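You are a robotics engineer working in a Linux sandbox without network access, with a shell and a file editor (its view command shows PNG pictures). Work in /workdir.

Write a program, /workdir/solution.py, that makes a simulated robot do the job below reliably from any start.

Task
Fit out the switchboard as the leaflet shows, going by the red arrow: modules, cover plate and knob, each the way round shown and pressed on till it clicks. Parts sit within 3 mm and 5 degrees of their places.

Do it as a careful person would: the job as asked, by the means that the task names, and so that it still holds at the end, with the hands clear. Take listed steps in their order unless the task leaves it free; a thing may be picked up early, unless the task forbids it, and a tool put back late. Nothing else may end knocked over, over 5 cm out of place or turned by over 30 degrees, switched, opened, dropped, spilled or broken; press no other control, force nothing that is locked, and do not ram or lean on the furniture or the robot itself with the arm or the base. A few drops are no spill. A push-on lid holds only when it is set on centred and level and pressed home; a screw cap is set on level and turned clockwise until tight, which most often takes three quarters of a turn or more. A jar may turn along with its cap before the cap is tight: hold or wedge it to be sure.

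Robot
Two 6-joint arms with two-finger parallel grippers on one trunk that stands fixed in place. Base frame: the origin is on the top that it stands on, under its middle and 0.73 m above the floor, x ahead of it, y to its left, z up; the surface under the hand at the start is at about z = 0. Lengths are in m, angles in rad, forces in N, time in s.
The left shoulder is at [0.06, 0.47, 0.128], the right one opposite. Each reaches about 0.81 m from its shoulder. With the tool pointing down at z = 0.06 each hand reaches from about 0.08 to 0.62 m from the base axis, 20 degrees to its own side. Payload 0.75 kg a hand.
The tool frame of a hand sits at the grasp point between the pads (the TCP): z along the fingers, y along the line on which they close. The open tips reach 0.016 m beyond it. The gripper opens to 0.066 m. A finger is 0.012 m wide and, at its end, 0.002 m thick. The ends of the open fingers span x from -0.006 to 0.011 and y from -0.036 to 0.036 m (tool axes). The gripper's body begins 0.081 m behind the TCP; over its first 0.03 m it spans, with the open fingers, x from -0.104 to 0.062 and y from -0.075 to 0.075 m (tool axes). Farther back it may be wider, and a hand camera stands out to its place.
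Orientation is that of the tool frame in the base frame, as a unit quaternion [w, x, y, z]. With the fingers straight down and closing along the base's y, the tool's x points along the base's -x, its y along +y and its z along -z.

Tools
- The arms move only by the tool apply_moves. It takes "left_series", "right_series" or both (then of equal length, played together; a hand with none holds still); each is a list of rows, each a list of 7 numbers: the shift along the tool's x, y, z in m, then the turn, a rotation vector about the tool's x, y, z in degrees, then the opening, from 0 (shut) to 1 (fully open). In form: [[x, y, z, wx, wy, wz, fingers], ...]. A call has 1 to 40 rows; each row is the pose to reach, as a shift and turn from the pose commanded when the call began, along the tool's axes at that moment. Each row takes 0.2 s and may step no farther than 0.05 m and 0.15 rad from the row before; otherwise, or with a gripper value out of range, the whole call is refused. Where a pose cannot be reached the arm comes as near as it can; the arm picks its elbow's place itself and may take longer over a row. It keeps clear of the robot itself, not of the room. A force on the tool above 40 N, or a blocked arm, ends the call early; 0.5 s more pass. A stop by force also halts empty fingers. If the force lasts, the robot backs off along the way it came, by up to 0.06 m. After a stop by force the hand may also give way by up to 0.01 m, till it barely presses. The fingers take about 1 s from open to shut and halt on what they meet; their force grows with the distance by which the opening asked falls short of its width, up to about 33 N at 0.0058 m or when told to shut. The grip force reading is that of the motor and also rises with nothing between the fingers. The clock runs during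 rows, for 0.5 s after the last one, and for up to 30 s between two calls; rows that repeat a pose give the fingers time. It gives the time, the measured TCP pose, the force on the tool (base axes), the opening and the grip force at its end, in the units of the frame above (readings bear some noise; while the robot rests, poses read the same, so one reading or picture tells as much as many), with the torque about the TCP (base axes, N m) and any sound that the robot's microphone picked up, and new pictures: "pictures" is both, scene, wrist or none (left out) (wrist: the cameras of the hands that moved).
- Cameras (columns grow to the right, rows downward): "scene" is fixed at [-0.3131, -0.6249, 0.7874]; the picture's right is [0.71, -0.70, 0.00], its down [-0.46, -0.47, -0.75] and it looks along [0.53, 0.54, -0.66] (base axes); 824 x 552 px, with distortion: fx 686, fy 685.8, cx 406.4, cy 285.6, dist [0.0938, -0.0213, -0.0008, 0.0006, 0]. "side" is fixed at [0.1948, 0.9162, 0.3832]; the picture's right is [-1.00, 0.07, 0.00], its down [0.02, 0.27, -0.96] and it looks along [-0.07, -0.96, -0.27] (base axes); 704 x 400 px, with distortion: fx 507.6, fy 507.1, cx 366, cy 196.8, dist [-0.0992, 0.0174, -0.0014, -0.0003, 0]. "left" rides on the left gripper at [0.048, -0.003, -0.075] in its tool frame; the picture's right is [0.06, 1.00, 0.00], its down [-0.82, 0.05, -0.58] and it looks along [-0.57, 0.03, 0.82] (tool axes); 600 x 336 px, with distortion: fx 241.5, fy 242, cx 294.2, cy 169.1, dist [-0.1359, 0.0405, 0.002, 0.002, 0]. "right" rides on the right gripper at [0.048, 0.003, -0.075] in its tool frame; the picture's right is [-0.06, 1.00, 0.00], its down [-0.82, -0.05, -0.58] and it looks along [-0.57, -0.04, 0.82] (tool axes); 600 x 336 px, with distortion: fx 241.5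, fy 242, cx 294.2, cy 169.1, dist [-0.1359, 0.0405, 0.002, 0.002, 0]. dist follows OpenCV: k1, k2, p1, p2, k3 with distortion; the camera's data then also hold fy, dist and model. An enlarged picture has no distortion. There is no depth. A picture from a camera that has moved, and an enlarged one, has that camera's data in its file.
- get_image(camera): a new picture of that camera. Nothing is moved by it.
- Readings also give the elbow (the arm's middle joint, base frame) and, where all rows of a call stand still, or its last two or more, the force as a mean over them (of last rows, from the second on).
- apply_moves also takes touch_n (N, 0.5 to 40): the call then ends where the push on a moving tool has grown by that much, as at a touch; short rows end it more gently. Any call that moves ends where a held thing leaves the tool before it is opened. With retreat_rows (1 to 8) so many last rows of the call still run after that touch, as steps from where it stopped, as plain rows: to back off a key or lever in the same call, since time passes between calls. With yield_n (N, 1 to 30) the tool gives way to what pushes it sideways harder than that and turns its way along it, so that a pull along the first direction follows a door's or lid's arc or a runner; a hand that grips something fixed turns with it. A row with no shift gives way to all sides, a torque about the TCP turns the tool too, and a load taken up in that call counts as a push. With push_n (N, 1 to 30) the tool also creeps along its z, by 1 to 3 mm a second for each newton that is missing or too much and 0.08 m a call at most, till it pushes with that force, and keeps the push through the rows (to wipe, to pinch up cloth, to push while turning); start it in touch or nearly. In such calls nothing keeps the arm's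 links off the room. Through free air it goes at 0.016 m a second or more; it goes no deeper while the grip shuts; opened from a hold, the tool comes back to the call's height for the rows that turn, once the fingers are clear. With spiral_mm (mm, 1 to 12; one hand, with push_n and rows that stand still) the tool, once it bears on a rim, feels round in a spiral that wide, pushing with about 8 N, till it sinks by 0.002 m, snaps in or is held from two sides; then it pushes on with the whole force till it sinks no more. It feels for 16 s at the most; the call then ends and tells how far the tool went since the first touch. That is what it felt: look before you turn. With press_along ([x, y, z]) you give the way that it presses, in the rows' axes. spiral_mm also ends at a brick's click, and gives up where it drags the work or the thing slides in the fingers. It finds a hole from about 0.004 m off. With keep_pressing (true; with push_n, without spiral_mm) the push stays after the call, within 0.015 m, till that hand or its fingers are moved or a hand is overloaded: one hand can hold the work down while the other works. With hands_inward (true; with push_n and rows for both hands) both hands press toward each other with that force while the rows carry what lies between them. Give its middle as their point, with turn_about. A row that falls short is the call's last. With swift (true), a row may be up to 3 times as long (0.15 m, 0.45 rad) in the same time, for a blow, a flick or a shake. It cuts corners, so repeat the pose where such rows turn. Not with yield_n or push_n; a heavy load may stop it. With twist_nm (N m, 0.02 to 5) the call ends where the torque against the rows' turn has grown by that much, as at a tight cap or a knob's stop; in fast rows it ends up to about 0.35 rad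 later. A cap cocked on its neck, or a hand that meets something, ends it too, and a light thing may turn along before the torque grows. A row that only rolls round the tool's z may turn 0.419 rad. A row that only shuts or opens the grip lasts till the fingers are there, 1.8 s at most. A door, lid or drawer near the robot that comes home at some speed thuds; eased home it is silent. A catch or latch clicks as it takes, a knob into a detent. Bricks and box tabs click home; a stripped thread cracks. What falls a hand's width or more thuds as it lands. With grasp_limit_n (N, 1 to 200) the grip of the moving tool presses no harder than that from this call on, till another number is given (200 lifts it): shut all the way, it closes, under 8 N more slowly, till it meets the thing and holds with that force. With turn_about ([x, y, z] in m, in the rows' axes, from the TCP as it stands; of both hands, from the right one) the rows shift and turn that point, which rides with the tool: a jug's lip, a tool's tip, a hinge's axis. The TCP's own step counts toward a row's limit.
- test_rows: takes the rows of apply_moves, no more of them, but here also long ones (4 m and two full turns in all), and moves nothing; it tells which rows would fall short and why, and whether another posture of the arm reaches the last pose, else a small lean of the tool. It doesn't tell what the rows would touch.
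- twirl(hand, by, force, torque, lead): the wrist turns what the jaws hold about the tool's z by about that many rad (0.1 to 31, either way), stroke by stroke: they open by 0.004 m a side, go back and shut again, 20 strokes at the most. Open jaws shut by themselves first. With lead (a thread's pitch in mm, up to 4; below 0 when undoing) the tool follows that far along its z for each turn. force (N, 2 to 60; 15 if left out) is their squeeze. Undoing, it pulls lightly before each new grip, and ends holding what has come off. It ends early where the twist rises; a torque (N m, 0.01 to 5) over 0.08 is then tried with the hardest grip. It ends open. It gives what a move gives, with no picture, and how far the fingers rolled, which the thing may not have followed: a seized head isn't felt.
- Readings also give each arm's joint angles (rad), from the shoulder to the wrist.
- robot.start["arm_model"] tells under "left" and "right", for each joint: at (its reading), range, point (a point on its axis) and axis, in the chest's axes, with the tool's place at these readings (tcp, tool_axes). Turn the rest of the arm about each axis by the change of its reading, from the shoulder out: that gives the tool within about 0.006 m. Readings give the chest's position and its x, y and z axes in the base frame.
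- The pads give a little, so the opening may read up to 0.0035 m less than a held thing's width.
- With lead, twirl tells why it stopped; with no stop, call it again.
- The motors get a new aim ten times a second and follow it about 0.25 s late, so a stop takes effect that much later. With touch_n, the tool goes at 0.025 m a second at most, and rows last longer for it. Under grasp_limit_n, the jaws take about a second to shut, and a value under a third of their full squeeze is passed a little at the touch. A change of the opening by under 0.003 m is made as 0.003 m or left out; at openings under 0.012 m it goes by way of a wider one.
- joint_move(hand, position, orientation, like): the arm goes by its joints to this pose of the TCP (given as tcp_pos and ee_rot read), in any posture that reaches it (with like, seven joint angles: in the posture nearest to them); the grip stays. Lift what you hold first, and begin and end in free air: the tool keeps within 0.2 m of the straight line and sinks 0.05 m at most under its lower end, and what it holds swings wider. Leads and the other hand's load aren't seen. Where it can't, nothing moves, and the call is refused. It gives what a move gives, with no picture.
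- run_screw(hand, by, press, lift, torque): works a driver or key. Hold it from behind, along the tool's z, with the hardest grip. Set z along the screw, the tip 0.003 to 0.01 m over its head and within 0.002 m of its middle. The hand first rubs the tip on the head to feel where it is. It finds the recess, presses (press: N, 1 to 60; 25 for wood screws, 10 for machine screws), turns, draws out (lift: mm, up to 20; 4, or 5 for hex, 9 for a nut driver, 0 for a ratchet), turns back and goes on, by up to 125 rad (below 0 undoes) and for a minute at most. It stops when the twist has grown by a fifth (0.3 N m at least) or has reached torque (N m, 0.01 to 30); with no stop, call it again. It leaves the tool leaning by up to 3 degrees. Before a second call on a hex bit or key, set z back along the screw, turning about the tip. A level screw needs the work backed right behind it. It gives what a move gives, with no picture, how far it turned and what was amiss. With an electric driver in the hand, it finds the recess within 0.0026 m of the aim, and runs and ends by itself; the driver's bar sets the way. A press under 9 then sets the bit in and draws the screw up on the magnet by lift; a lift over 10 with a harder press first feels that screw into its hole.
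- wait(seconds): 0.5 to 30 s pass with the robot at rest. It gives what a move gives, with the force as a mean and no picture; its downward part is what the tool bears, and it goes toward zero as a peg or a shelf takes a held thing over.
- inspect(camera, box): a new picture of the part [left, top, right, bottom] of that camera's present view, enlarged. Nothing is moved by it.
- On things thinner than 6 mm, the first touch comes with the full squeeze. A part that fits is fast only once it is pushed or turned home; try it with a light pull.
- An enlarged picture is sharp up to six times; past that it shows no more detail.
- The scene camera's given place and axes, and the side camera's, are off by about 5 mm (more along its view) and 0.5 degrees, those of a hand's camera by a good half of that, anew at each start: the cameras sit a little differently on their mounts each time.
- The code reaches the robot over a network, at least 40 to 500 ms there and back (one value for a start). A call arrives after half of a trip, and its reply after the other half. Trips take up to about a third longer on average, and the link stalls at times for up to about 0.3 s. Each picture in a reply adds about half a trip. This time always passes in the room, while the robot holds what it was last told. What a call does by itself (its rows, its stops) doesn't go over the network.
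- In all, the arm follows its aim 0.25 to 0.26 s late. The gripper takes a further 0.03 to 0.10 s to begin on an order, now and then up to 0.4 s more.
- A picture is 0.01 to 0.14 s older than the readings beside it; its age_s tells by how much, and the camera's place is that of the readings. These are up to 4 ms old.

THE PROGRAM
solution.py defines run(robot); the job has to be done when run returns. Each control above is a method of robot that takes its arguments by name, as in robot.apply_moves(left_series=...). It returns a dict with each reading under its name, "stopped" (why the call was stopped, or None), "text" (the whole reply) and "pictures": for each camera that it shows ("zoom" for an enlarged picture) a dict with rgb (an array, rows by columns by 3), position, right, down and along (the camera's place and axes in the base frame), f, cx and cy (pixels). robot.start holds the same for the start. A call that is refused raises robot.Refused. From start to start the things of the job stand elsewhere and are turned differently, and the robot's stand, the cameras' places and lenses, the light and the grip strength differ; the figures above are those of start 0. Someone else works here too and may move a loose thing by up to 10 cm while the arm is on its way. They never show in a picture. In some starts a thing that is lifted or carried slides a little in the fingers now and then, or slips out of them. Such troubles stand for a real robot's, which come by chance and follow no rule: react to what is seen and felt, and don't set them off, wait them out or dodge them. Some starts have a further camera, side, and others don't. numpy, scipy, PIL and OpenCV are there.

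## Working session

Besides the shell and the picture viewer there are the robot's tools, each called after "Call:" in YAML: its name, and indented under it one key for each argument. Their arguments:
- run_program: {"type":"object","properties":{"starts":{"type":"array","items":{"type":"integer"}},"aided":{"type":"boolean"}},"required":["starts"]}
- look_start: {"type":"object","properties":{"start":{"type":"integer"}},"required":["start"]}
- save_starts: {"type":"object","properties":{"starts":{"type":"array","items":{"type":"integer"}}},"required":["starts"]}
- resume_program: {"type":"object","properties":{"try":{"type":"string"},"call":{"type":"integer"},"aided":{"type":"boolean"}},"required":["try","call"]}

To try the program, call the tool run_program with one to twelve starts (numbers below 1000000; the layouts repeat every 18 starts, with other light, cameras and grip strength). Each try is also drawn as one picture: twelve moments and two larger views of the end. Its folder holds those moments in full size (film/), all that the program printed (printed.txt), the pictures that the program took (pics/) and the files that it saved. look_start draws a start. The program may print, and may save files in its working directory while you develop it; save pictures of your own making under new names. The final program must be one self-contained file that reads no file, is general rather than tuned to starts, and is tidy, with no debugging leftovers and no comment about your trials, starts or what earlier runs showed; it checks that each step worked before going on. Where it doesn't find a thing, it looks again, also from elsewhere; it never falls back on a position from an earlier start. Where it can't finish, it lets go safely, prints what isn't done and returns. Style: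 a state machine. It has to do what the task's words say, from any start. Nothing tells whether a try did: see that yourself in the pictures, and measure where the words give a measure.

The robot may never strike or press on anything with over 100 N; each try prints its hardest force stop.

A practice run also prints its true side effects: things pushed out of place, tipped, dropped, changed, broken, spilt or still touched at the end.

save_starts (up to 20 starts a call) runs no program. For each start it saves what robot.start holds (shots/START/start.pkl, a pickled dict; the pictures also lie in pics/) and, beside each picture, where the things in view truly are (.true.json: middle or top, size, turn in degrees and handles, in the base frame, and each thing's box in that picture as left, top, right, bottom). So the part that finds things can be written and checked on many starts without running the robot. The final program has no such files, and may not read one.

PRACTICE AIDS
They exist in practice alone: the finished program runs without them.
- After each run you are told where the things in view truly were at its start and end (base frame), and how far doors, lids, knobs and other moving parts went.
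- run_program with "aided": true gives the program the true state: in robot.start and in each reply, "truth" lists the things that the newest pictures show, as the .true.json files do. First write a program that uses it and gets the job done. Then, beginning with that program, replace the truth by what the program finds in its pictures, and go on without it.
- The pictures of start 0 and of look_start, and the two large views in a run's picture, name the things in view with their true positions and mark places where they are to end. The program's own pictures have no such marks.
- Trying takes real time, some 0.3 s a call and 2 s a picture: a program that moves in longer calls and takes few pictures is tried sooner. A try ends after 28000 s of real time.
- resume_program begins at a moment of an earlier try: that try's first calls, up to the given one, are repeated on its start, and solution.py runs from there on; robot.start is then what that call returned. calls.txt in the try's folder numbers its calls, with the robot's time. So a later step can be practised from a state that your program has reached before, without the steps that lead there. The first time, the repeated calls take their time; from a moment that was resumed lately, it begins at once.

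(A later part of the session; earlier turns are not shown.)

```bash
cd /workdir; cat src/h_job.py | head -520
```

```text
# --------------------------------------------------------------------- job

@dataclass(eq=False)
class Step:
    """A part of the leaflet: its seat on the base, how far above that it enters, and how deep it is led in."""
    kind: str
    seat: np.ndarray
    entry: float
    led: float


def leaflet_steps():
    steps = [Step(kind, shift(x * MM, y * MM, HEAD * MM), BODY * MM, 12 * MM) for kind, x, y, _ in slots()]
    regulator = next(step.seat for step in steps if step.kind == "regulator")
    return steps + [Step("plate", shift(z=10 * MM), HEAD * MM, 4 * MM),
                    Step("knob", regulator @ shift(z=16.5 * MM), (SHAFT - 0.5) * MM, 7 * MM)]


SYMMETRIC = ("indicator", "charger", "blank", "plate")
TRAY = 4 * MM
CLEARANCE = 125 * MM
FEELERS = ((0, 0), (0, 0), (0.5, 0), (-0.5, 0), (0, 0.5), (0, -0.5), (1, 0), (-1, 0), (0, 1), (0, -1))
FAR_PATCHES = list(itertools.product((0.29, 0.05), (0.12, -0.12, 0.36, -0.36)))
INNER_PATCHES = [(x, y) for y in (0.24, 0.08, 0.4) for x in (0.16, 0.32, 0.0)]
OUTER_PATCHES = [(x, y) for y in (0.08, 0.24, 0.4) for x in (0.48, -0.14)] + [(x, 0.56) for x in (0.16, 0.32, 0.48)]
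MOST_SETBACKS, MOST_ROUNDS = 10, 40


def frame_of(part, margin):
    """Points around a part, for a picture of it."""
    return around(part.pose @ shift(*part.shape.middle), (part.shape.high - part.shape.low) / 2 / MM + margin)


def patch(place, half):
    """The corners of a level square."""
    return around(shift(*place), (half / MM, half / MM, 0))


class Job:
    """The state machine. Each state is a method that returns the next one."""

    def __init__(self, robot):
        self.robot = Listener(robot)
        self.arms = [Arm(self.robot, side) for side in ("left", "right")]
        self.scene = Picture(robot.start["pictures"]["scene"])
        self.steps = leaflet_steps()
        self.assembly = base_shape()
        self.base = self.part = self.move = self.trouble = None
        self.loose, self.fitted, self.ghosts, self.agenda, self.fixtures = [], [], [], [], list(MAST)
        self.floor = TRAY
        self.setbacks = self.rounds = self.pops = 0

    # --- what is where

    @property
    def step(self):
        return self.steps[0]

    def seats(self):
        seat = self.base @ self.step.seat
        return [seat, seat @ spin(EZ, np.pi)] if self.step.kind in SYMMETRIC else [seat]

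    def obstacles(self, without=None):
        boxes = self.fixtures + [part_box(part) for part in self.loose if part is not without]
        if self.base is not None:
            boxes += [box(self.base, low / MM, high / MM) for low, high in self.assembly.boxes]
        return boxes

    def over_base(self, point, margin=0.0):
        return bool((np.abs(move(inv(self.base), point)[:2]) < np.add((0.125, 0.105), margin)).all())

    def candidates(self):
        return [part for part in self.loose if part.kind == self.step.kind]

    def missing(self):
        return Counter(step.kind for step in self.steps) - Counter(part.kind for part in self.loose)

    def holds(self):
        return self.arm.opening == 0 and self.arm.width > 10 * MM

    def planner(self, arm):
        return Planner(arm, self.seats(), self.obstacles(self.part), self.floor - TRAY)

    # --- moving

    def use(self, arm):
        if arm is not self.arm:
            self.park()
            self.arm = arm

    def park(self):
        self.travel(pose(DOWN, np.r_[self.arm.pivots[0, :2] + (0.32, 0), 0.2]))

    def free(self, start, end):
        """How much room the hand has on the way between two poses."""
        arm, obstacles = self.arm, self.obstacles(self.part)
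        first, last = arm.posture(start), arm.posture(end)
        if first is None or last is None:
            return -1
        path = [nudge(T, arm.error) for T in arm.path(first, last, np.linspace(0, 1, 12))]
        postures = [arm.posture(T) for T in path]
        if any(joints is None for joints in postures) or np.abs(np.diff(postures, axis=0)).max() > 1.5:
            return -1
        return min(room(T, arm.width, obstacles, self.floor) for T in path)

    def raised(self, T):
        """A pose over T at the height for travelling, which leans less if need be."""
        top = moved(T, max(0, self.floor + CLEARANCE - T[2, 3]) * EZ)
        poses = [plumbed(top, angle * DEG) for angle in (0, 15, 30, 60)]
        return next((P for P in poses if self.arm.posture(P) is not None), top)

    def route(self, start, T):
        """The poses on the way to T: up, across and down. Where it is tight, the hand turns over the middle."""
        if norm(gap(start, T)[:2]) < 0.06 and norm(gap(start, T)[3:]) < 1 and self.free(start, T) > 1:
            return [T]
        first, last = self.raised(start), self.raised(T)
        hubs = [self.raised(moved(P, (0.25 - P[0, 3]) * EX)) for P in (first, last)]
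        best, most = None, -np.inf
        for via in ([], hubs[:1], hubs[1:], hubs):
            route = [first, *via, last]
            clear = min(self.free(a, b) for a, b in zip(route, route[1:]))
            if clear > most:
                best, most = route, clear
            if clear > 1.5:
                break
        return best + [T]

    def travel(self, T, speed=0.2):
        at = self.arm.pose
        for stop in self.route(at, T):
            if norm(gap(at, stop)) > 1 * MM:
                self.arm.go(stop, speed if abs(stop[2, 3] - at[2, 3]) < 0.02 else 0.6 * speed)
            at = stop

    def back_off(self):
        """Draws the hand back from what it is at."""
        arm = self.arm
        up = moved(arm.pose, 0.04 * EZ)
        for T in (up if self.holds() else arm.pose @ shift(z=-0.04), up, plumbed(up, 10 * DEG)):
            if arm.posture(T) is not None:
                arm.go(T, 0.06)
                return

    def overlook(self, point, height, yaws=(), size=0.0):
        """Brings the camera over a thing of that size, with the open fingertips at that height above it."""
        arm, obstacles = self.arm, self.obstacles()
        side = np.sign(arm.pivots[0, 1]) * np.pi / 2
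        for back, yaw in itertools.product((0.15, 0.5, 0.9), (*yaws, -side, 0, np.pi, side)):
            hand = pose(rot(EZ * yaw) @ DOWN, point + height * EZ) @ shift(back * height + max(0, size - 0.05))
            if room(hand, FULL_WIDTH, obstacles, self.floor) > 1 and arm.posture(hand) is not None and (
                    arm.clears_robot(self.route(arm.pose, hand))):
                arm.opening = FULL_WIDTH
                self.travel(hand)
                arm.drive(arm.order)
                return True
        return False

    def hand_on(self, T):
        """The upright hand with its fingertips at a place on the base, closing along the arrow."""
        hands = [pose(rot(EZ * (heading(self.base[:3, 0]) + turn)) @ DOWN, T[:3, 3]) for turn in (0, np.pi)]
        return max(hands, key=lambda hand: hand[:3, 0] @ (self.arm.pivots[0] - T[:3, 3]))

    # --- looking

    def scene_view(self, points):
        return enlarge(self.robot, "scene", self.scene, points)

    def arms_near(self, point):
        return sorted(self.arms, key=lambda arm: norm(arm.pivots[0] - point))

    def far_view(self, place, half):
        """A picture of a patch from the scene camera."""
        self.park()
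        return self.scene_view(patch(place + 0.03 * EZ, half))

    def near_view(self, place, half):
        """A picture of a patch from the nearer hand, or None if that can't get over it."""
        self.use(self.arms_near(place)[0])
        return self.hand_view(place, half) if self.overlook(place, 0.2) else None

    def hand_view(self, place, half):
        """A picture of a patch from where the hand is. If the base is in it, the hand's error is learnt as well."""
        on_base = self.base is not None and self.over_base(place, 0.03)
        if on_base:
            self.fix()
        return self.arm.look(np.r_[patch(place, half), patch(place + on_base * 0.06 * EZ, half)])

    def base_views(self):
        """Pictures of the base and its surroundings from all sides."""
        view, middle = around(self.base @ shift(z=-0.02), (150, 130, 35)), self.base[:3, 3]
        hiding = [(SHAPES["plate"], self.seats()[0])] * (self.step.kind == "plate")
        self.park()
        pictures = [self.scene_view(around(self.base @ shift(z=-0.02), (180, 160, 35)))]
        for yaw in np.sign(self.arm.pivots[0, 1]) * np.pi * np.array([-1, -0.5, 0]):
            if self.overlook(middle, 0.13, [yaw], 0.09):
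                with contextlib.suppress(BaseLost):
                    self.fix(hiding)
                    pictures.append(self.arm.look(view))
        return pictures

    def fix(self, others=(), half=20 * MM, afresh=False):
        """Learns the hand's error from a picture of the base and of what is fitted to it."""
        arm = self.arm
        picture = arm.look(around(self.base, (150, 140, 0) if afresh else (90, 80, 0)))
        fit = find_again(picture, self.assembly, self.base, half, others)
        if afresh or fit.quality < 0.66:
            other = find_along_rows(picture, self.assembly, fit, others)
            fit = other if afresh or other.quality > fit.quality + 0.1 else fit
        if fit.quality < (0.42 if norm(gap(self.base, fit.pose)[:3]) < 8 * MM else 0.58):
            raise BaseLost("the base is not where it was")
        arm.error = gap(arm.read_pose, self.base @ inv(fit.pose) @ arm.pose)

    def find(self, pictures, kind, place, half, rests, count, without=None):
        """The parts of a kind in a patch that are not known yet, best first."""
        taken = [part.middle for part in self.loose if part is not without and part.kind != "plate"] + self.ghosts
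        pictures = [picture.without(self.assembly, self.base) for picture in pictures]
        plain = kind == "knob" and len(rests) > 1
        fits = search(pictures, SHAPES["drum" if plain else kind], place, half, rests, count,
                      taken * (kind != "plate"), [(self.assembly, self.base)])
        parts = [Part(kind, way_round(pictures, fit.pose, (without or fit).pose) if plain else fit.pose, plain)
                 for fit in fits]
        return [part for part in parts
                if part.ground > self.floor - 25 * MM and distances([part.middle], self.fixtures)[0] > 2 * MM]

    def note(self, parts):
        """Adds these parts to the loose ones, as far as they are missing and lie where nothing else is known."""
        for part in parts:
            known = [other.middle for other in self.loose if "plate" not in (part.kind, other.kind)] + self.ghosts
            if part.kind in self.missing() and all(norm(part.middle - point) > 20 * MM for point in known):
                self.loose.append(part)

    def scan(self, view, spot, half, how):
        """Looks in a patch for all the missing parts that stand upright, and for the next one in that attitude."""
        place = np.r_[spot, self.floor]
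        picture = view(place, half + 0.015)
        wanted = [(kind, "upright") for kind in sorted(self.missing(), key=lambda kind: kind == "blank")]
        for kind, attitude in wanted + [(self.step.kind, how)] * (how != "upright"):
            if picture is not None and kind in self.missing():
                self.note(self.find([picture], kind, place + 12 * MM * EZ * (kind == "plate"), half,
                                    attitudes(kind, attitude), 6 if attitude == "upright" else 2))

    def scan_base(self, first):
        """Looks for the next part on the base and against it, beginning at a spot."""
        pictures, kind = self.base_views(), self.step.kind
        grid = move(self.base, [(x, y, 0) for x in (-0.18, -0.06, 0.06, 0.18) for y in (-0.12, 0, 0.12)])[:, :2]
        for spot in [first, *sorted(grid, key=lambda spot: norm(spot - first))]:
            on_deck = self.over_base(np.r_[spot, 0], -0.02)
            place = np.r_[spot, self.base[2, 3] if on_deck else self.floor + 15 * MM]
            for part in self.find(pictures, kind, place, 0.065, attitudes(kind, "anyhow"), 2):
                part.perched = self.over_base(part.middle, 0.02)
                self.note([part])
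            if kind not in self.missing():
                return

    def plan_search(self, dropped=None):
        """Lists where and how to look for parts: first where one was dropped, and the cheap ways before the others."""
        side = np.sign(self.arm.pivots[0, 1])
        near = [(x, way * y) for patches in (INNER_PATCHES, OUTER_PATCHES) for way in (side, -side) for x, y in patches]
        first, last = [], [(self.scan_base, self.base[:2, 3])]
        if dropped is not None:
            near.sort(key=lambda spot: norm(spot - dropped[:2]))
            first = [(self.scan, view, dropped[:2], 0.11, how)
                     for how in ("fallen", "anyhow") for view in (self.near_view, self.far_view)]
            on_base, last = [(self.scan_base, dropped[:2])], []
            first = on_base + first if self.over_base(dropped, 0.05) else first + on_base
        self.agenda = [
            *first, *((self.scan, self.far_view, spot, 0.125, how) for how in ("upright", "fallen") for spot in FAR_PATCHES),
            *((self.scan, self.near_view, spot, 0.09, "fallen") for spot in near),
            *last, *((self.scan, self.near_view, spot, 0.09, "anyhow") for spot in near)]

    def check_hold(self):
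        """Sees how the part lies in the fingers, in which it may slide and swing; returns the angle of its swing."""
        arm, part, before = self.arm, self.part, self.move.held
        if not self.holds():
            raise Trouble(f"the {part.kind} is not in the fingers")
        part.pose = arm.pose @ before
        picture, others = arm.look(frame_of(part, 12)), [(self.assembly, self.base)]
        fit = Fit([picture], part.shape, part.pose, stiffness(1, 0.3), SETTLE[-2:], others)
        slid = Fit([picture], part.shape, part.pose, stiffness(6, 3), SETTLE, others)
        fit = slid if slid.quality > fit.quality + 0.04 else fit
        if fit.quality < 0.76:
            swung = best_fit(find_again(picture, part.shape, arm.pose @ spin(EY, angle * DEG) @ before, 10 * MM, others)
                             for angle in (0, 8, -8, 16, -16, 26, -26))
            fit = swung if swung.quality > fit.quality + 0.12 else fit
        if fit.quality < 0.5:
            raise Trouble(f"the {part.kind} is not seen in the fingers")
        part.pose, self.move.held = fit.pose, inv(arm.pose) @ fit.pose
        return norm(gap(before, self.move.held)[3:])

    def hover(self, step, back=0.0):
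        """Brings the open hand over a seat and learns its error there."""
        seat = self.base @ step.seat
        self.arm.opening = FULL_WIDTH
        self.travel(self.hand_on(seat) @ shift(back, 0, -35 * MM - back / 2), 0.1)
        self.arm.drive(self.arm.order)
        self.fix([] if step in self.fitted else [(SHAPES[step.kind], seat)])

    def at_seat(self):
        """The pose of the next part if it is seen at its seat, else None."""
        step, seat = self.step, self.base @ self.step.seat
        self.hover(step, 0.07 * (step.kind == "plate"))
        shape, picture = SHAPES[step.kind], self.arm.look(frame_of(Part(step.kind, seat), 10))
        fit = best_fit(Fit([picture], shape, moved(seat, z * MM * EZ), stiffness((1.5, 1.5, 4), (2, 2, 5)), SETTLE,
                           [(self.assembly, self.base)]) for z in (0, 4, 9))
        mark = fit.share("mark")
        return fit.pose if fit.quality > 0.6 and (mark is None or mark > 0.5) else None

    # --- states

    def get_ready(self):
        for self.arm in self.arms:
            self.arm.opening = FULL_WIDTH
            self.park()
            for height in (0.01, -0.06, 0.1):
                self.arm.lift(height)
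                if self.arm.find_mount():
                    break
            else:
                raise Trouble("a hand's camera does not show its fingers")
        return self.find_base

    def find_base(self):
        """Finds the base with each camera, and the leaflet behind it."""
        self.base = None
        views = [(self.far_view, spot, 0.125) for spot in FAR_PATCHES] + [
            (self.near_view, (x, way * y), 0.09) for x, y in sorted(INNER_PATCHES, key=norm) for way in (1, -1)]
        for view, spot, half in views:
            place = np.r_[spot, self.floor]
            picture = view(place, half + 0.105)
            fits = picture and search([picture], self.assembly, place, half, attitudes("base", "upright"))
            if fits:
                self.base = level(fits[0].pose)
                break
        else:
            raise BaseLost("the base is not to be seen")
        self.park()
        far = find_again(self.scene_view(around(self.base, (135, 115, 0))), self.assembly, self.base, 40 * MM)
        if far.quality > 0.6:
            self.base = level(far.pose)
        for arm in self.arms:
            self.use(arm)
            for height, size in ((0.15, 0.11), (0.08, 0)):
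                if not self.overlook(self.base[:3, 3], height, (), size):
                    raise BaseLost("the base is out of reach")
                self.fix(half=50 * MM if size else 20 * MM, afresh=size > 0)
            if arm is self.arms[0]:
                self.base = moved(self.base, -arm.error[:3])
                arm.error[:3] = 0
        self.floor = self.base[2, 3] - DECK_HEIGHT * MM
        if far.quality > 0.6:
            self.scene.pose = self.base @ inv(far.pose) @ self.scene.pose
        self.park()
        leaflet = find_leaflet(self.scene_view(around(self.base @ shift(0, 0.28, 0.07), (270, 110, 150))), self.base)
        if leaflet is not None:
            self.fixtures = MAST + [box(leaflet, (-213, -5, -200), (213, 305, 0))]
        else:
            foot = self.base @ shift(0, 0.17, -DECK_HEIGHT * MM) @ spin(EX, LEAFLET_SLOPE)
            self.fixtures = MAST + [box(foot, (-300, 0, -200), (300, 320, 0))]
        self.loose = []
        self.plan_search()
        while self.missing() and self.agenda[0][-1] == "upright":
            self.survey()
        return self.choose

    def survey(self):
        """Takes the next look that is on the agenda."""
        look, *where = self.agenda.pop(0)
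        look(*where)
        return self.choose

    def choose(self):
        """Picks the next part, once all of its kind are found: one that has fallen on the base, else the nearest."""
        if self.robot.pops > self.pops:
            return self.secure
        if not self.steps:
            return self.finish
        if self.step.kind in self.missing() and self.agenda:
            return self.survey
        if not self.candidates():
            self.ghosts, self.setbacks = [], self.setbacks + 3
            self.plan_search()
            raise Trouble(f"no {self.step.kind} is to be seen")
        self.rounds += 1
        self.part = min(self.candidates(), key=lambda part: (
            not part.perched, not upright(part.pose), norm(part.middle - self.base[:3, 3])))
        return self.approach if self.rounds < MOST_ROUNDS else self.give_up

    def approach(self):
        """Looks at the part from close by, and all around if it is not there."""
        part = self.part
        arms = self.arms_near(part.middle)[::-1 if part.refusals else 1]
        plans = ((arm, self.planner(arm).plan(part)) for arm in arms)
        arm, plan = next(((arm, plan) for arm, plan in plans if plan), (self.arms_near(part.middle)[0], None))
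        self.use(arm)
        if part.perched:
            return self.grasp
        yaws = [heading((part.pose @ inv(plan.held))[:3, 1]) - np.pi / 2] if plan else []
        standing = tilt(part.pose) < 5 * DEG
        rests = attitudes(part.kind, "upright") if standing else [part.pose] + attitudes(part.kind, "fallen")
        for height, half in ((0.065 + part.shape.reach / 4, 0.03), (0.2, 0.11)):
            if self.overlook(part.middle, height, yaws, part.shape.reach):
                place = np.r_[part.middle[:2], max(part.ground, self.floor - 2 * TRAY)]
                picture = self.hand_view(place, half + part.shape.reach)
                finds = self.find([picture], part.kind, place, half, rests, 4 if standing else 2, part)
                if finds:
                    part.pose, part.plain = finds[0].pose, finds[0].plain
                    if part.plain and upright(part.pose):
                        part.pose = level(part.pose)
                        return self.choose
                    return self.grasp if half < 0.1 else self.choose
        return self.dismiss

    def dismiss(self):
        """Strikes off a find that is no such part or has gone. If it seemed a fallen one, its place is left out."""
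        self.loose.remove(self.part)
        self.ghosts += [self.part.middle] * (not upright(self.part.pose))
        return self.choose

    def grasp(self):
        """Takes the part, in a way that lets it be seated or, failing that, be turned on the bench."""
        arm, part = self.arm, self.part

        def trued():
            return level(part.pose) if tilt(part.pose) < 4 * DEG and not part.perched else part.pose

        def hand(grip, back=0.0):
            return trued() @ inv(grip.held) @ shift(z=-back)

        def allowed(grip):
            return arm.clears_robot(self.route(arm.pose, hand(grip, 0.04)) + [hand(grip)])

        grip = self.planner(arm).plan(Part(part.kind, trued(), part.plain), allowed)
        if grip is None:
            part.refusals += 1
            if part.refusals > 2:
                return self.dismiss
            raise Trouble(f"there is no way to take the {part.kind}")
        arm.opening, planned = grip.opening, hand(grip)
        self.travel(hand(grip, 0.04))
        for back in (0.04, 0.02):
            arm.settle(hand(grip, back), 3 * MM)
            picture = arm.look(frame_of(part, 12))
            fit = find_again(picture, part.shape, part.pose, 12 * MM, [(self.assembly, self.base)])
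            if fit.quality < 0.5:
                return self.lose if part.perched else self.choose
            part.pose = way_round([picture], fit.pose, part.pose) if part.plain else fit.pose
            change = gap(planned, hand(grip))
            if norm(change[:3]) > 20 * MM or norm(change[3:]) > 12 * DEG or arm.posture(hand(grip)) is None:
                return self.choose
        arm.settle(hand(grip), 1.2 * MM, 0.04)
        if norm(gap(arm.pose, hand(grip))[:3]) > 3.5 * MM:
            raise Trouble(f"the fingers do not get to the {part.kind}")
        arm.grip(0)
        self.move = grip
        if abs(arm.width + 1 * MM - grip.width) > 4 * MM:
            arm.grip(grip.opening)
            raise Trouble(f"the fingers missed the {part.kind}")
        arm.lift(20 * MM, 0.04)
        self.check_hold()
        part.perched = False
        return self.insert if grip.seats else self.set_down

    def let_go(self, opening):
        arm = self.arm
        arm.go(arm.pose, 0.02, learn=False)
        self.part.pose = arm.pose @ self.move.held
        arm.grip(opening)
        self.move = None

    def set_down(self):
        """Puts the held part on the bench."""
        arm, grip = self.arm, self.move

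        def hand(height):
            return moved(grip.goal, height * MM * EZ) @ inv(grip.held)

        self.travel(hand(30), 0.15)
        if self.holds():
            with contextlib.suppress(Trouble):
                self.check_hold()
        if not self.holds():
            raise Trouble(f"the {self.part.kind} is not in the fingers")
        arm.settle(hand(16), 2 * MM)
        for height in range(12, -16, -3):
            arm.go(hand(height), 0.02, 2, learn=False)
            if arm.pose[2, 3] - hand(height)[2, 3] > 4 * MM or arm.force[2] > 12:
                break
        self.let_go(grip.opening)
        self.back_off()
        return self.resume

    def insert(self):
        """Leads the held part into its place. Where it lands on the rim, it is lifted and aimed anew."""
        arm, step, part, grip = self.arm, self.step, self.part, self.move

        def hand(height, aside=(0, 0)):
            return grip.goal @ shift(aside[0] * MM, aside[1] * MM, step.entry + height * MM) @ inv(grip.held)

        def miss():
            """Where the part's foot is, in mm from the mouth of its place."""
            foot = move(inv(grip.goal) @ arm.pose @ grip.held, part.shape.low[2] * EZ)
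            return (foot - (step.entry + part.shape.low[2]) * EZ) / MM

        def look(half):
            self.check_hold()
            self.fix([(part.shape, part.pose)], half)

        self.travel(hand(25), 0.15)
        look(20 * MM)
        for attempt, aside in enumerate(np.multiply(FEELERS, 3 if part.kind == "plate" else 1)):
            arm.descend(hand(6 if attempt else 9), 0.5 if attempt else 1.0)
            look(0)
            for _ in range(3):
                arm.descend(hand(4), 0.6)
                if norm(miss()[:2]) < (0.9 if part.kind == "plate" else 0.6):
                    break
            arm.descend(hand(-4, aside))
```

```bash
cd /workdir; sed -n 520,660p src/h_job.py; cat src/e_arm.py
```

```text
            arm.descend(hand(-4, aside))
            if miss()[2] > -2:
                arm.sink(hand(-6, aside))
            if miss()[2] < -2 and (part.kind != "plate" or self.check_hold() < 2 * DEG):
                break
            arm.lift(12 * MM, 0.04)
            self.check_hold()
        else:
            raise Trouble(f"the {part.kind} does not go in")
        if step.led > 4 * MM:
            arm.sink(hand(-step.led / MM, miss()))
        self.let_go(grip.width + (4 if part.kind == "plate" else 7) * MM)
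        arm.lift(20 * MM, 0.04)
        return self.press

    def press_on(self, step, off, most):
        """Presses on a part with growing force until it clicks; returns whether it did."""
        arm, clicks = self.arm, self.robot.clicks
        raised = {"switch": 2.4, "indicator": 3.1}.get(step.kind, 0) * MM
        top = self.hand_on(moved(self.base @ step.seat, off + raised * EZ))
        arm.grip(31 * MM if step.kind == "regulator" else 0)
        arm.descend(moved(top, 4 * MM * EZ), 0.8)
        for force in (2, 7, 12, 16, 20, 24, 27, 30):
            arm.push(top, force)
            if self.robot.clicks > clicks or force >= most or arm.force[2] > 33:
                break
        arm.push(top, 0)
        arm.lift(15 * MM, 0.05)
        return self.robot.clicks > clicks

    def press(self):
        """Presses the next part home, and sees that it sits. If it lies askew, it is taken up again."""
        step, part = self.step, self.part
        clicked = self.robot.clicks - self.robot.pops > len(self.fitted)
        for presses in range(4):
            seen = self.at_seat()
            if seen is None:
                print(f"the {step.kind} is not in its seat")
                return self.lose
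            off = gap(self.base @ step.seat, seen)
            if norm(off[:2]) > 2.5 * MM or abs(off[5]) > (4.5 if clicked else 3) * DEG:
                break
            if off[2] < (2 if clicked else 0.6 if presses > 1 else -9) * MM:
                self.assembly.join(part.shape, step.seat[:3, 3], edges=step.kind != "plate")
                self.fitted.append(self.steps.pop(0))
                self.loose.remove(part)
                self.part, self.setbacks, self.rounds, self.ghosts = None, 0, 0, []
                self.plan_search()
                return self.choose
            if presses < 3:
                if step.kind == "plate":
                    self.hover(step)
                clicked |= self.press_on(step, off[:3], 30)
        part.pose, part.plain, part.perched = seen, False, True
        self.setbacks += 1
        return self.resume

    def secure(self):
        """Presses on each fitted part again, since one of them was heard to come loose."""
        pops = self.robot.pops
        for step in reversed(self.fitted):
            self.hover(step)
            self.press_on(step, 0.5 * MM * EZ, 27 if step.kind == "plate" else 20)
        self.pops = pops
        return self.choose

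    def lose(self):
        """Forgets where the part is, except for where to look first."""
        self.loose.remove(self.part)
        self.plan_search(self.part.middle)
        self.part, self.ghosts, self.setbacks = None, [], self.setbacks + 1
        return self.resume

    def recover(self):
        """Gets clear after a step that failed, and finds out where to go on."""
        arm, grip, part = self.arm, self.move, self.part
        self.setbacks += 1
        if self.setbacks > MOST_SETBACKS + 5:
            return self.stop
        if grip:
            part.pose = arm.pose @ grip.held
        arm.drive(arm.order)
        self.back_off()
        if grip and self.holds():
            planner = self.planner(arm)
            self.move = planner.set_aside(part, [grip]) or planner.lay_down(part, grip)
            return self.set_down
        self.move = None
        arm.grip(FULL_WIDTH)
        if part is None or part not in self.loose or isinstance(self.trouble, BaseLost):
            return self.resume
        if upright(part.pose) and norm(gap(part.pose, self.seats()[0])[:2]) < 30 * MM and (grip or not part.perched):
            return self.press
        return self.lose if grip or part.perched else self.resume

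    def resume(self):
        """Goes on with empty hands."""
        trouble, self.trouble = self.trouble, None
        if self.setbacks > MOST_SETBACKS:
            return self.give_up
        if self.base is None:
            return self.get_ready
        return self.find_base if isinstance(trouble, BaseLost) else self.choose

    def give_up(self):
        self.setbacks = max(self.setbacks, MOST_SETBACKS + 1)
        return self.finish

    def finish(self):
        self.arm.opening = FULL_WIDTH
        self.park()
        return self.stop

    def stop(self):
        if self.steps:
            print("not done:", ", ".join(step.kind for step in self.steps))


def run(robot):
    job = Job(robot)
    state = job.get_ready
    while state:
        try:
            state = state()
        except (Trouble, robot.Refused) as trouble:
            print(trouble)
            job.trouble, state = trouble, job.recover


# --------------------------------------------------------------------- arm

JOINTS = [0, 1, 3, 4, 5, 6]
TIP = shift(3 * MM, 0, 16.5 * MM)
DOWN = np.diag([-1.0, 1.0, -1.0])
FULL_WIDTH = 66 * MM
JOINT_STIFFNESS = np.array([54.0, 330, 285, 12.5, 46, 12.5])
RUN_UP = np.array([0.02, 0, 0, -0.044, 0, 0.03])


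class Trouble(Exception):
    """A step did not go as planned."""


class BaseLost(Trouble):
    """The base is not where it was."""


class Listener:
    """The robot's controls, with a count of the sounds that their replies tell of."""

    def __init__(self, robot):
        self.robot, self.start, self.heard = robot, robot.start, Counter()

    def __getattr__(self, name):
        def control(**arguments):
            reply = getattr(self.robot, name)(**arguments)
            for line in reply["text"].splitlines():
                if line.startswith("heard"):
                    self.heard.update(re.findall("[a-z]+", line))
            return reply
        return control

    @property
    def clicks(self):
        return self.heard["snap"]

    @property
    def pops(self):
        return self.heard["pop"]


class Arm:
    """One arm with its camera. Poses are those of the point between the fingertips, in the tool's axes.

    The joints rest beside their order by a sag and by their friction, and the hand lies beside its
    reading by an error. Both are learnt on the way.
    """

    def __init__(self, robot, side):
        self.robot, self.side = robot, side
        model = robot.start["arm_model"][side]
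        chest = pose(np.transpose(robot.start["chest axes"]), robot.start["chest position"])
        self.zero = np.array(model["at"])[JOINTS]
        self.limits = np.array(model["range"])[JOINTS]
        self.pivots = move(chest, model["point"])[JOINTS]
        self.axes = unit(np.array(model["axis"])[JOINTS]) @ chest[:3, :3].T
        self.zero_pose = chest @ pose(Rotation.from_matrix(np.transpose(model["tool_axes"])).as_matrix(),
                                      model["tcp"]) @ TIP
        self.error, self.sag = np.zeros(6), np.zeros(6)
        self.take(robot.start)
        self.order = self.joints
        self.opening = self.width
        self.lens = Picture(robot.start["pictures"][side])
        self.mount = inv(self.lens.pose) @ self.read_pose

    def forward(self, joints):
        """The hand's pose at these joint angles, and its Jacobian."""
        T, axes, pivots = np.eye(4), [], []
        for axis, pivot, angle in zip(self.axes, self.pivots, joints - self.zero):
            axes.append(T[:3, :3] @ axis)
            pivots.append(move(T, pivot))
            turn = rot(axis * angle)
            T = T @ pose(turn, pivot - turn @ pivot)
        T = T @ self.zero_pose
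        return T, np.r_[np.cross(axes, T[:3, 3] - pivots).T, np.transpose(axes)]

    def solve(self, T, joints):
        for _ in range(40):
            here, jacobian = self.forward(joints)
            miss = gap(here, T)
            if np.abs(miss).max() < 1e-6:
                return joints
            step = np.linalg.solve(jacobian.T @ jacobian + 1e-7 * np.eye(6), jacobian.T @ miss)
            joints = joints + step * min(1, 0.5 / np.abs(step).max())
        return None

    def posture(self, T):
        """The joint angles that bring the hand to a pose, elbow up, or None if it is out of reach."""
        axes, (shoulder, elbow, wrist) = self.axes, self.pivots[[1, 2, 4]]
        motion = nudge(T, -self.error) @ inv(self.zero_pose)
        target, upper, fore = move(motion, wrist) - shoulder, elbow - shoulder, wrist - elbow
        cosine = (target @ target - upper @ upper - fore @ fore) / (2 * norm(upper) * norm(fore))
        if abs(cosine) > 0.98:
            return None
        swing = angle_about(axes[0], wrist - shoulder, target)
        bend = np.arccos(cosine) - angle_about(axes[2], upper, fore)
        pitch = angle_about(axes[1], upper + rot(axes[2] * bend) @ fore, rot(axes[0] * -swing) @ target)
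        rest = (rot(axes[0] * swing) @ rot(axes[1] * (pitch + bend))).T @ motion[:3, :3]
        nod = np.arccos(np.clip(axes[3] @ rest @ axes[5], -1, 1)) - angle_about(axes[4], axes[3], axes[5])
        twist = angle_about(axes[3], rot(axes[4] * nod) @ axes[5], rest @ axes[5])
        roll = angle_about(axes[5], axes[4], (rot(axes[3] * twist) @ rot(axes[4] * nod)).T @ rest @ axes[4])
        joints = wrap(self.zero + (swing, pitch, bend, twist, nod, roll))
        inside = (joints > self.limits[:, 0] + 0.06) & (joints < self.limits[:, 1] - 0.06)
        return joints if inside.all() and joints[4] > 0.25 and abs(joints[3]) < 1.7 else None

    def take(self, reply):
        """Keeps the readings of a reply."""
        def reading(name):
            return reply[f"{self.side}_{name}"]
        turn = Rotation.from_quat(np.roll(reading("ee_rot"), -1)).as_matrix()
        self.read_pose = pose(turn, reading("tcp_pos")) @ TIP
        self.joints = self.solve(self.read_pose, np.array(reading("joint angles"))[JOINTS])
        self.width = reading("width")
        self.force = np.array(reply.get(f"{self.side}_mean force") or reading("ft_force"))
        self.reply = reply

    @property
    def pose(self):
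        return nudge(self.read_pose, self.error)

    def friction(self, joints):
        """How far each joint trails its order on the move."""
        reach = norm((self.forward(joints)[0][:3, 3] - self.pivots[0])[:2])
        return np.array([2.7, 2 + 19 * reach, 6, 4, 3, 3]) * 1e-3

    def reach(self, T):
        joints = self.posture(T)
        if joints is None:
            raise Trouble("a pose is out of reach")
        return joints

    def path(self, start, end, shares):
        """Poses with the fingertips on a straight line, while the hand turns as the joints allow."""
        first, last = self.forward(start)[0][:3, 3], self.forward(end)[0][:3, 3]
        return [pose(self.forward(start + share * (end - start))[0][:3, :3], first + share * (last - first))
                for share in shares]

    def rows(self, path):
        origin, rows = TIP @ inv(self.forward(self.order)[0]), []
        for T in path:
            step = origin @ T @ inv(TIP)
            rows.append([*step[:3, 3].tolist(), *np.degrees(rotvec(step[:3, :3])).tolist(),
                         float(np.clip(self.opening / FULL_WIDTH, 0, 1))])
        return {f"{self.side}_series": rows}

    def drive(self, order, speed=0.2, rest=1):
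        """Brings the order to these joint angles."""
        start = self.order
        sketch = self.path(start, order, np.linspace(0, 1, 9))
        travel, turning = (8 * max(norm(gap(a, b)[part]) for a, b in zip(sketch, sketch[1:]))
                           for part in (slice(3), slice(3, 6)))
        count = int(1.25 * max(travel / (0.2 * speed), turning / 0.135, (travel + 0.02 * turning) / 0.045)) + 1
        shares = np.arange(1, count + 1) / count
        shares = np.r_[shares - 0.25 * np.sin(2 * np.pi * shares) / (2 * np.pi), np.ones(rest)]
        for at in range(0, len(shares), 30):
            part = shares[at:at + 30]
            path = self.path(start, order, part)
            self.take(self.robot.apply_moves(**self.rows(path)))
            if self.reply["stopped"]:
                self.order = self.joints
                raise Trouble(self.reply["stopped"])
            self.order = self.solve(path[-1], start + part[-1] * (order - start))

    def go(self, T, speed=0.2, rest=1, learn=True):
        """A move through free air; without learn it may end in a touch."""
        joints, before = self.reach(T), self.joints
        friction = self.friction(joints)
        self.drive(joints + self.sag + friction * np.tanh((joints - before) / 0.002), speed, rest)
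        if learn:
            travel, lag = self.joints - before, self.order - self.joints
            self.sag = np.where(np.abs(travel) > 0.003, 0.3 * self.sag + 0.7 * (lag - friction * np.sign(travel)),
                                np.clip(self.sag, lag - 1.3 * friction, lag + 1.3 * friction))

    def settle(self, T, tolerance, speed=0.05):
        """Goes to a pose, and corrects a few times until the fingertips are that near to it."""
        for _ in range(4):
            self.go(T, speed)
            if norm(gap(self.pose, T)[:3]) < tolerance:
                break

    def lead(self, T):
        """The joints at a pose, and by how much their friction holds them back as the hand comes down to it."""
        joints = self.reach(T)
        way = np.where(RUN_UP == 0, np.sign(joints - self.reach(moved(T, 0.02 * EZ))), np.sign(RUN_UP))
        return joints, self.friction(joints) * way

    def descend(self, T, learn=0.0):
        """Comes straight down to a pose. Each joint takes the same run-up each time, so the move repeats."""
        joints, drag = self.lead(T)
        top = self.reach(moved(T, 34 * MM * EZ)) + self.sag
        self.drive(top + np.where(RUN_UP == 0, -drag, drag), 0.08, 0)
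        self.drive(top - drag - RUN_UP, 0.1, 0)
        self.drive(self.reach(moved(T, 24 * MM * EZ)) + self.sag + drag, 0.03, 0)
        self.drive(joints + self.sag + drag, 0.03)
        self.sag = self.sag + learn * (joints - self.joints)

    def sink(self, T):
        """Goes on down to a pose, after descend."""
        joints, drag = self.lead(T)
        self.drive(joints + self.sag + drag, 0.02)

    def push(self, T, force):
        """Leans straight down on a pose with about that force."""
        joints, drag = self.lead(T)
        torques = -force * self.forward(joints)[1][2]
        self.drive(joints + self.sag + drag * (RUN_UP == 0) + torques / JOINT_STIFFNESS, 0.02, 2)

    def lift(self, height, speed=0.1):
        self.go(moved(self.pose, height * EZ), speed)

    def grip(self, opening):
        self.opening = opening
        self.drive(self.order)

    def clears_robot(self, poses):
        """Whether the robot lets the hand go through these poses."""
        joints = [self.order] + [self.posture(T) for T in poses]
        if any(posture is None for posture in joints):
            return False
        path = [T for a, b in zip(joints, joints[1:]) for T in self.path(a, b, (0.25, 0.5, 0.75, 1))]
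        return "fall short" not in self.robot.test_rows(**self.rows(path))["text"]

    def look(self, points, at_fingers=False):
        """A picture from the hand, enlarged to just hold these points."""
        self.lens.pose = self.pose @ inv(self.mount)
        picture = enlarge(self.robot, self.side, self.lens, points)
        if not at_fingers:
            hide_fingers(picture, self.pose, self.width)
        return picture

    def find_mount(self):
        """Finds where the open fingers lie before the camera."""
        shape = finger_shape(self.width)
        picture = self.look(move(self.pose, shape.point), at_fingers=True)
        fit = Fit([picture], shape, self.pose, stiffness(3, 0.4), (5, 4, 3, 2, 1.5, 1, 0.6, 0.5))
        if fit.quality > 0.6:
            self.mount = inv(picture.pose) @ fit.pose
        return fit.quality > 0.6


def enlarge(robot, camera, lens, points):
    """An enlarged picture that holds these points; lens is a whole picture from the camera's present pose."""
    uv = np.clip(lens.project(points), 0, lens.size)
    span = np.clip((np.ptp(uv, axis=0) / lens.size).max(), 1 / 7, 1) * lens.size
    corner = np.clip((uv.min(axis=0) + uv.max(axis=0) - span) / 2, 0, lens.size - span)
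    reply = robot.inspect(camera=camera, box=[int(v) for v in (*corner, *(corner + span))])
    picture = Picture(reply["pictures"]["zoom"])
    picture.pose = lens.pose
    return picture


def around(T, half):
    """The corners of a box about a pose; its half sizes are in mm."""
    return move(T, np.array(list(itertools.product((-1, 1), repeat=3))) * half * MM)
```

```bash
cd /workdir; cat src/a_geometry.py src/b_shapes.py src/d_parts.py
```

```text
import contextlib
import copy
import functools
import itertools
import re
from collections import Counter
from dataclasses import dataclass

import cv2
import numpy as np
from scipy.ndimage import gaussian_filter1d
from scipy.spatial.transform import Rotation

MM = 1e-3
DEG = np.pi / 180
EX, EY, EZ = np.eye(3)


# ---------------------------------------------------------------- geometry

def rot(vector):
    return cv2.Rodrigues(np.asarray(vector, float))[0]


def rotvec(matrix):
    return Rotation.from_matrix(matrix).as_rotvec()


def pose(turn=None, place=(0, 0, 0)):
    T = np.eye(4)
    if turn is not None:
        T[:3, :3] = turn
    T[:3, 3] = place
    return T


def shift(x=0.0, y=0.0, z=0.0):
    return pose(place=(x, y, z))


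def spin(axis, angle):
    return pose(rot(np.asarray(axis) * angle))


def inv(T):
    return pose(T[:3, :3].T, -T[:3, :3].T @ T[:3, 3])


def move(T, points):
    return np.asarray(points) @ T[:3, :3].T + T[:3, 3]


def moved(T, by):
    """T shifted by a vector in the frame that it is given in."""
    return pose(T[:3, :3], T[:3, 3] + by)


def nudge(T, twist):
    """T shifted and turned about its own origin, along the outer frame's axes."""
    return pose(rot(twist[3:]) @ T[:3, :3], T[:3, 3] + twist[:3])


def gap(start, end):
    """The twist for which nudge(start, twist) is end."""
    return np.r_[end[:3, 3] - start[:3, 3], rotvec(end[:3, :3] @ start[:3, :3].T)]


def norm(vector):
    return float(np.linalg.norm(vector))


def unit(vectors):
    vectors = np.asarray(vectors, float)
    return vectors / np.maximum(np.linalg.norm(vectors, axis=-1, keepdims=True), 1e-12)


def dots(a, b):
    return np.einsum("...i,...i->...", a, b)


def wrap(angle):
    return (angle + np.pi) % (2 * np.pi) - np.pi


def heading(vector):
    return float(np.arctan2(vector[1], vector[0]))


def angle_about(axis, start, end):
    """The turn about an axis that brings one vector round to another."""
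    return float(np.arctan2(np.linalg.det([axis, start, end]), start @ end - (axis @ start) * (axis @ end)))


def tilt(T):
    return float(np.arccos(np.clip(T[2, 2], -1, 1)))


def level(T):
    return pose(rot(EZ * heading(T[:3, 0])), T[:3, 3])


def plumbed(hand, angle):
    """A hand's pose turned toward pointing straight down, by that angle at the most."""
    axis = np.cross(EZ, hand[:3, 2])
    return nudge(hand, np.r_[0, 0, 0, unit(axis) * min(angle, np.pi - tilt(hand))])


# ------------------------------------------------------------------ shapes

CORNERS = ((-1, -1), (1, -1), (1, 1), (-1, 1))


class Shape:
    """What a thing looks like: points on its edges, and boxes that hide what is behind them.

    Sizes are given in mm. The axes are those of the leaflet: x to the right, y along the arrow, z up.
    An edge's sign says whether the picture gets darker (-1) or lighter (+1) outward; 0 is any change.
    slides are the shifts along x after which it can look much the same.
    """

    def __init__(self, kind, spacing):
        self.kind, self.spacing = kind, spacing
        self.boxes = []
        self.rows = []
        self.tags = []
        self.slides = (0,)

    def add(self, point, along, out, face, sign, weight, tag, other=(0, 0, 0), radius=0.0):
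        self.rows.append([*np.multiply(point, MM), *along, *out, *face, *other, radius * MM, sign, weight])
        self.tags.append(tag)

    def line(self, start, end, out, face, sign, weight=1.0, tag="", other=(0, 0, 0), radius=0.0, inset=0.8):
        start, end = np.array(start, float), np.array(end, float)
        length = norm(end - start)
        along = (end - start) / length
        inset = min(inset + radius, length / 3)
        for at in np.linspace(inset, length - inset, max(2, int(length / self.spacing) + 1)):
            self.add(start + along * at, along, out, face, sign, weight, tag, other, radius)

    def polygon(self, corners, sign, weight=1.0, tag=""):
        """A flat mark that faces up; its corners run anticlockwise."""
        corners = np.array(corners, float)
        face = unit(np.cross(corners[1] - corners[0], corners[2] - corners[1]))
        for start, end in zip(corners, np.roll(corners, -1, 0)):
            self.line(start, end, unit(np.cross(end - start, face)), face, sign, weight, tag)

    def rectangle(self, x, y, width, length, z, sign, weight=1.0, tag=""):
        self.polygon([(x + i * width / 2, y + j * length / 2, z) for i, j in CORNERS], sign, weight, tag)

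    def circle(self, x, y, radius, z, sign, weight=1.0, tag=""):
        count = max(8, int(2 * np.pi * radius / self.spacing))
        for angle in np.arange(count) * 2 * np.pi / count:
            out = np.array([np.cos(angle), np.sin(angle), 0])
            self.add(np.array([x, y, z]) + radius * out, np.cross(EZ, out), out, EZ, sign, weight, tag)

    def solid(self, low, high):
        self.boxes.append(np.array([low, high], float) * MM)

    def block(self, width, length, bottom, top, radius, sign, weight=1.0, tag="", skip_top=False):
        """A box with rounded edges, each of which counts where it is part of the outline."""
        low, high = np.array([-width / 2, -length / 2, bottom]), np.array([width / 2, length / 2, top])
        self.solid(low + 0.3 * radius, high - 0.3 * radius)
        axes = np.eye(3)
        for axis in range(3):
            a, b = [k for k in range(3) if k != axis]
            for i, j in itertools.product((-1, 1), repeat=2):
                if skip_top and b == 2 and j == 1:
                    continue
                start = low.copy()
                start[a], start[b] = (high if i > 0 else low)[a], (high if j > 0 else low)[b]
                end = start.copy()
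                end[axis] = high[axis]
                self.line(start, end, i * axes[a], j * axes[b], sign, weight, tag, i * axes[a], radius)

    def join(self, other, place, edges):
        """Takes in another shape, with its origin at a place (in m), with or without its edges."""
        if edges:
            self.rows += [[*(row[:3] + place), *row[3:]] for row in other.rows]
            self.tags = list(self.tags) + list(other.tags)
        self.boxes += [box + place for box in other.boxes]
        return self.close()

    def close(self):
        table = np.array(self.rows)
        self.point, self.along, self.out, self.face, self.other = (table[:, k:k + 3] for k in range(0, 15, 3))
        self.radius, self.sign, self.weight = table[:, 15:].T
        self.tags = np.array(self.tags)
        self.low, self.high = self.point.min(axis=0), self.point.max(axis=0)
        self.middle, self.reach = (self.low + self.high) / 2, norm(self.high - self.low) / 2
        return self

    def outline(self, eye):
        """Which edge points face an eye (given in the shape's frame), where they lie and which way is out."""
        ray = unit(eye - self.point)
        front, side = dots(self.face, ray), dots(self.other, ray)
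        cornered = self.other.any(axis=1)
        seen = np.where(cornered, front * side < 0, front > 0.15)
        across = unit(np.cross(self.along, ray))
        across *= np.sign(dots(across, np.where(cornered[:, None], self.face + self.other, self.out)))[:, None]
        point = self.point + self.radius[:, None] * (across - self.face - self.other)
        return seen, point, across


def hidden(eye, points, boxes, margin=0.0):
    """Which points have one of the boxes between them and the eye."""
    blocked = np.zeros(len(points), bool)
    ray = points - eye
    ray = np.where(np.abs(ray) < 1e-9, 1e-9, ray)
    reach = 1 - (0.7 * MM + 2 * margin) / np.linalg.norm(ray, axis=1)
    for low, high in boxes:
        a, b = (low - margin - eye) / ray, (high + margin - eye) / ray
        enter, leave = np.minimum(a, b).max(axis=1), np.maximum(a, b).min(axis=1)
        blocked |= (enter < leave) & (enter < reach) & (leave > 0)
    return blocked


# ------------------------------------------------------------------- parts

PITCH, ROW, HEAD, BODY, LENGTH = 22.6, 37.0, 12.0, 18.0, 45.0
ROWS = ((ROW, (("switch", 1), ("switch", 1), ("switch", 1), ("switch", 1), ("regulator", 2))),
        (-ROW, (("indicator", 1), ("socket", 2), ("charger", 2), ("blank", 1))))
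DECK_HEIGHT = 55.5
SHAFT = 11.0


def slots():
    """Kind, middle and width in pitches of each slot, in the leaflet's order."""
    for y, row in ROWS:
        x = -3 * PITCH
        for kind, width in row:
            yield kind, x + width * PITCH / 2, y, width
            x += width * PITCH


def base_shape():
    """The origin is the middle of the deck."""
    shape = Shape("base", 4.0)
    shape.rectangle(0, 0, 160.3, 140.3, 0, +1, 1.0, "rim")
    shape.block(166.1, 146.1, -33.7, 0, 0.8, -1, 0.7, "box")
    shape.block(249.6, 209.4, -DECK_HEIGHT, -33.7, 2.3, 0, 0.5, "board")
    for _, x, y, width in slots():
        shape.rectangle(x, y, width * PITCH - 3.25, 37.4, 0, +1, 1.0, "slot")
    arrow = ((-4.8, -25), (4.8, -25), (4.8, 0), (13.3, 0), (0, 25.2), (-13.3, 0), (-4.8, 0))
    shape.polygon([(x - 108, y, -33.6) for x, y in arrow], 0, 1.0, "arrow")
    for x in (-60, 60):
        shape.circle(x, 0, 3.4, 0.5, -1, 0.3, "screw")
    return shape.close()


def module_shape(kind):
    """The origin is the middle of the head's top face."""
    shape = Shape(kind, 2.0)
    width = PITCH * (2 if kind in ("regulator", "socket", "charger") else 1)
    shape.block(width - 0.62, LENGTH, -HEAD, 0, 1.0, 0 if kind in ("charger", "blank") else -1, 1.0, "head")
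    shape.block(width - 4.65, 35.85, -HEAD - BODY, -HEAD, 0.3, 0, 0.7, "body", skip_top=True)
    neck = [np.array([i * (width - 4.65) / 2, j * 17.9, -HEAD]) for i, j in CORNERS]
    for start, end in zip(neck, np.roll(neck, -1, 0)):
        shape.line(start, end, EZ, unit(np.cross(end - start, EZ)), +1, 0.2 if kind == "charger" else 1.0, "neck")
    if kind == "switch":
        def on_rocker(x, y, lift=0.0):
            return x, y, 2.35 - 0.069 * y + lift
        shape.solid((-9.3, -19.7, 0), (9.3, 0, 2.3))
        shape.solid((-9.3, 0, 0), (9.3, 19.7, 1.0))
        shape.polygon([on_rocker(9.35 * i, 19.8 * j) for i, j in CORNERS], -1, 0.2, "rocker")
        shape.polygon([on_rocker(5.92 * i, 14.08 + 2.95 * j, 0.2) for i, j in CORNERS], +1, 1.5, "mark")
    elif kind == "indicator":
        shape.block(14.8, 27.8, 0, 3.1, 1.4, 0, 1.0, "mark")
    elif kind == "socket":
        for x, y, radius in ((0, 12.55, 4.62), (-8.9, -9, 3.78), (8.9, -9, 3.78)):
            shape.circle(x, y, radius, 0.35, +1, 1.5, "mark")
    elif kind == "charger":
        for y in (-9, 9):
            shape.rectangle(0, y, 17.2, 8.2, 0.6, -1, 1.5, "mark")
    elif kind == "blank":
        top = [np.array([i * (width / 2 - 0.6), j * (LENGTH / 2 - 0.3), -0.3]) for i, j in CORNERS]
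        for start, end in zip(top, np.roll(top, -1, 0)):
            shape.line(start, end, EZ, unit(np.cross(end - start, EZ)), 0, 0.4, "crease")
    elif kind == "regulator":
        for i, j in itertools.product((-1, 1), repeat=2):
            shape.circle(16.05 * i, 9.4 * j, 1.38, 0.1, +1, 0.7, "dot")
        shape.polygon([(0, 15, 0.1), (3.4, 21.35, 0.1), (-3.4, 21.35, 0.1)], +1, 2.0, "mark")
        shape.solid((-3, -3, 0), (3, 3, SHAFT))
    return shape.close()


def plate_shape():
    """The origin is the middle of the top face. From close by, only its far end tells how far along it lies."""
    shape = Shape("plate", 3.0)
    shape.slides = (0, 4, -4, 8, -8, 12, -12, 16, -16)
    half_x, half_y = 68.5, 23.6
    frames = ((0, 92, 82, 1), (ROW, half_x, half_y, -1), (-ROW, half_x, half_y, -1))
    for (y, width, length, outward), (z, face) in itertools.product(frames, ((0, EZ), (-10, -EZ))):
        corners = [np.array([i * width, y + j * length, z]) for i, j in CORNERS]
        for start, end in zip(corners, np.roll(corners, -1, 0)):
            out = outward * unit(np.cross(end - start, EZ))
            shape.line(start, end, out, face, 0, 1 + abs(out[0]), "edge", out, 0.6)
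            if outward < 0 and z == 0 and out[0]:
                shape.line(start, end, EZ, out, 0, 0.7, "crease")
    for low, high in ((-82, -ROW - half_y), (half_y - ROW, ROW - half_y), (ROW + half_y, 82)):
        shape.solid((-91.7, low + 0.3, -9.7), (91.7, high - 0.3, -0.3))
    for low, high in ((-92, -half_x), (half_x, 92)):
        shape.solid((low + 0.3, -81.7, -9.7), (high - 0.3, 81.7, -0.3))
    return shape.close()


def knob_shape(kind):
    """The origin is the middle of the top face. A drum is a knob without its mark, for when it has fallen."""
    shape = Shape(kind, 1.5)
    for angle in np.arange(56) * 2 * np.pi / 56:
        out, before, after = (rot(EZ * (angle + k * np.pi / 56)) @ EX for k in (0, -1, 1))
        for z, face in ((0, EZ), (-16, -EZ)):
            shape.add(13.4 * out + z * EZ, np.cross(EZ, out), out, face, +1, 1.0, "rim", out, 0.8)
        if kind == "drum":
            shape.line(13.4 * out, 13.4 * out - 16 * EZ, out, before, +1, 1.0, "side", after, inset=2)
    if kind == "knob":
        shape.rectangle(0, 7.26, 2.7, 10.8, 0.65, -1, 2.0, "mark")
    for x, y in ((12.3, 5), (9.4, 9.4), (5, 12.3)):
        shape.solid((-x, -y, -15.7), (x, y, -0.3))
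    return shape.close()


def leaflet_shape():
    """The origin is the middle of its foot."""
    shape = Shape("leaflet", 8.0)
    shape.polygon([(-210, 0, 0), (210, 0, 0), (210, 303, 0), (-210, 303, 0)], 0)
    return shape.close()


def finger_shape(width):
    """The origin is midway between the fingers' ends, the axes are the tool's."""
    shape = Shape("fingers", 1.5)
    half = width / 2 / MM
    for k in (-1, 1):
        near, far = (4.93, k * (half - 0.07), 0), (-4.93, k * (half - 0.07), 0)
        shape.line(near, far, EZ, (1, 0, -1), +1)
        shape.line(far, (-17.64, k * (half + 3.48), -35), (-1, -k, 0), (1, 0, -1), +1)
        shape.line((4.93, k * (half + 1.89), 0), (9.34, k * (half + 11.51), -22), (1, k, 1), (1, 0, -1), +1)
    return shape.close()


def hide_fingers(picture, hand, width):
    """Marks the fingers of a hand as blind in a picture from its camera."""
    half = width / 2 / MM
    outlines = ([(-5, 0, 0), (5, 0, 0), (5, 2, 0), (15, 24, -50), (-30, 60, -70), (-30, 7, -70)],
                [(26, 5, -60), (26, 60, -60), (-30, 120, -70), (-30, 7, -70)])
    for k, outline in itertools.product((-1, 1), outlines):
        corners = (np.array(outline, float) + half * EY) * [MM, k * MM, MM]
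        points = np.concatenate([np.linspace(a, b, 8) for a, b in zip(corners, np.roll(corners, -1, 0))])
        cv2.fillPoly(picture.blind, [np.round(picture.project(move(hand, points))).astype(np.int32)], 1.0)
    size = 2 * int(2 + picture.focal[0] * 0.006) + 1
    picture.blind = cv2.dilate(picture.blind, np.ones((size, size), np.uint8))


SHAPES = {kind: module_shape(kind) for kind, *_ in slots()}
SHAPES.update(plate=plate_shape(), knob=knob_shape("knob"), drum=knob_shape("drum"), leaflet=leaflet_shape())
```

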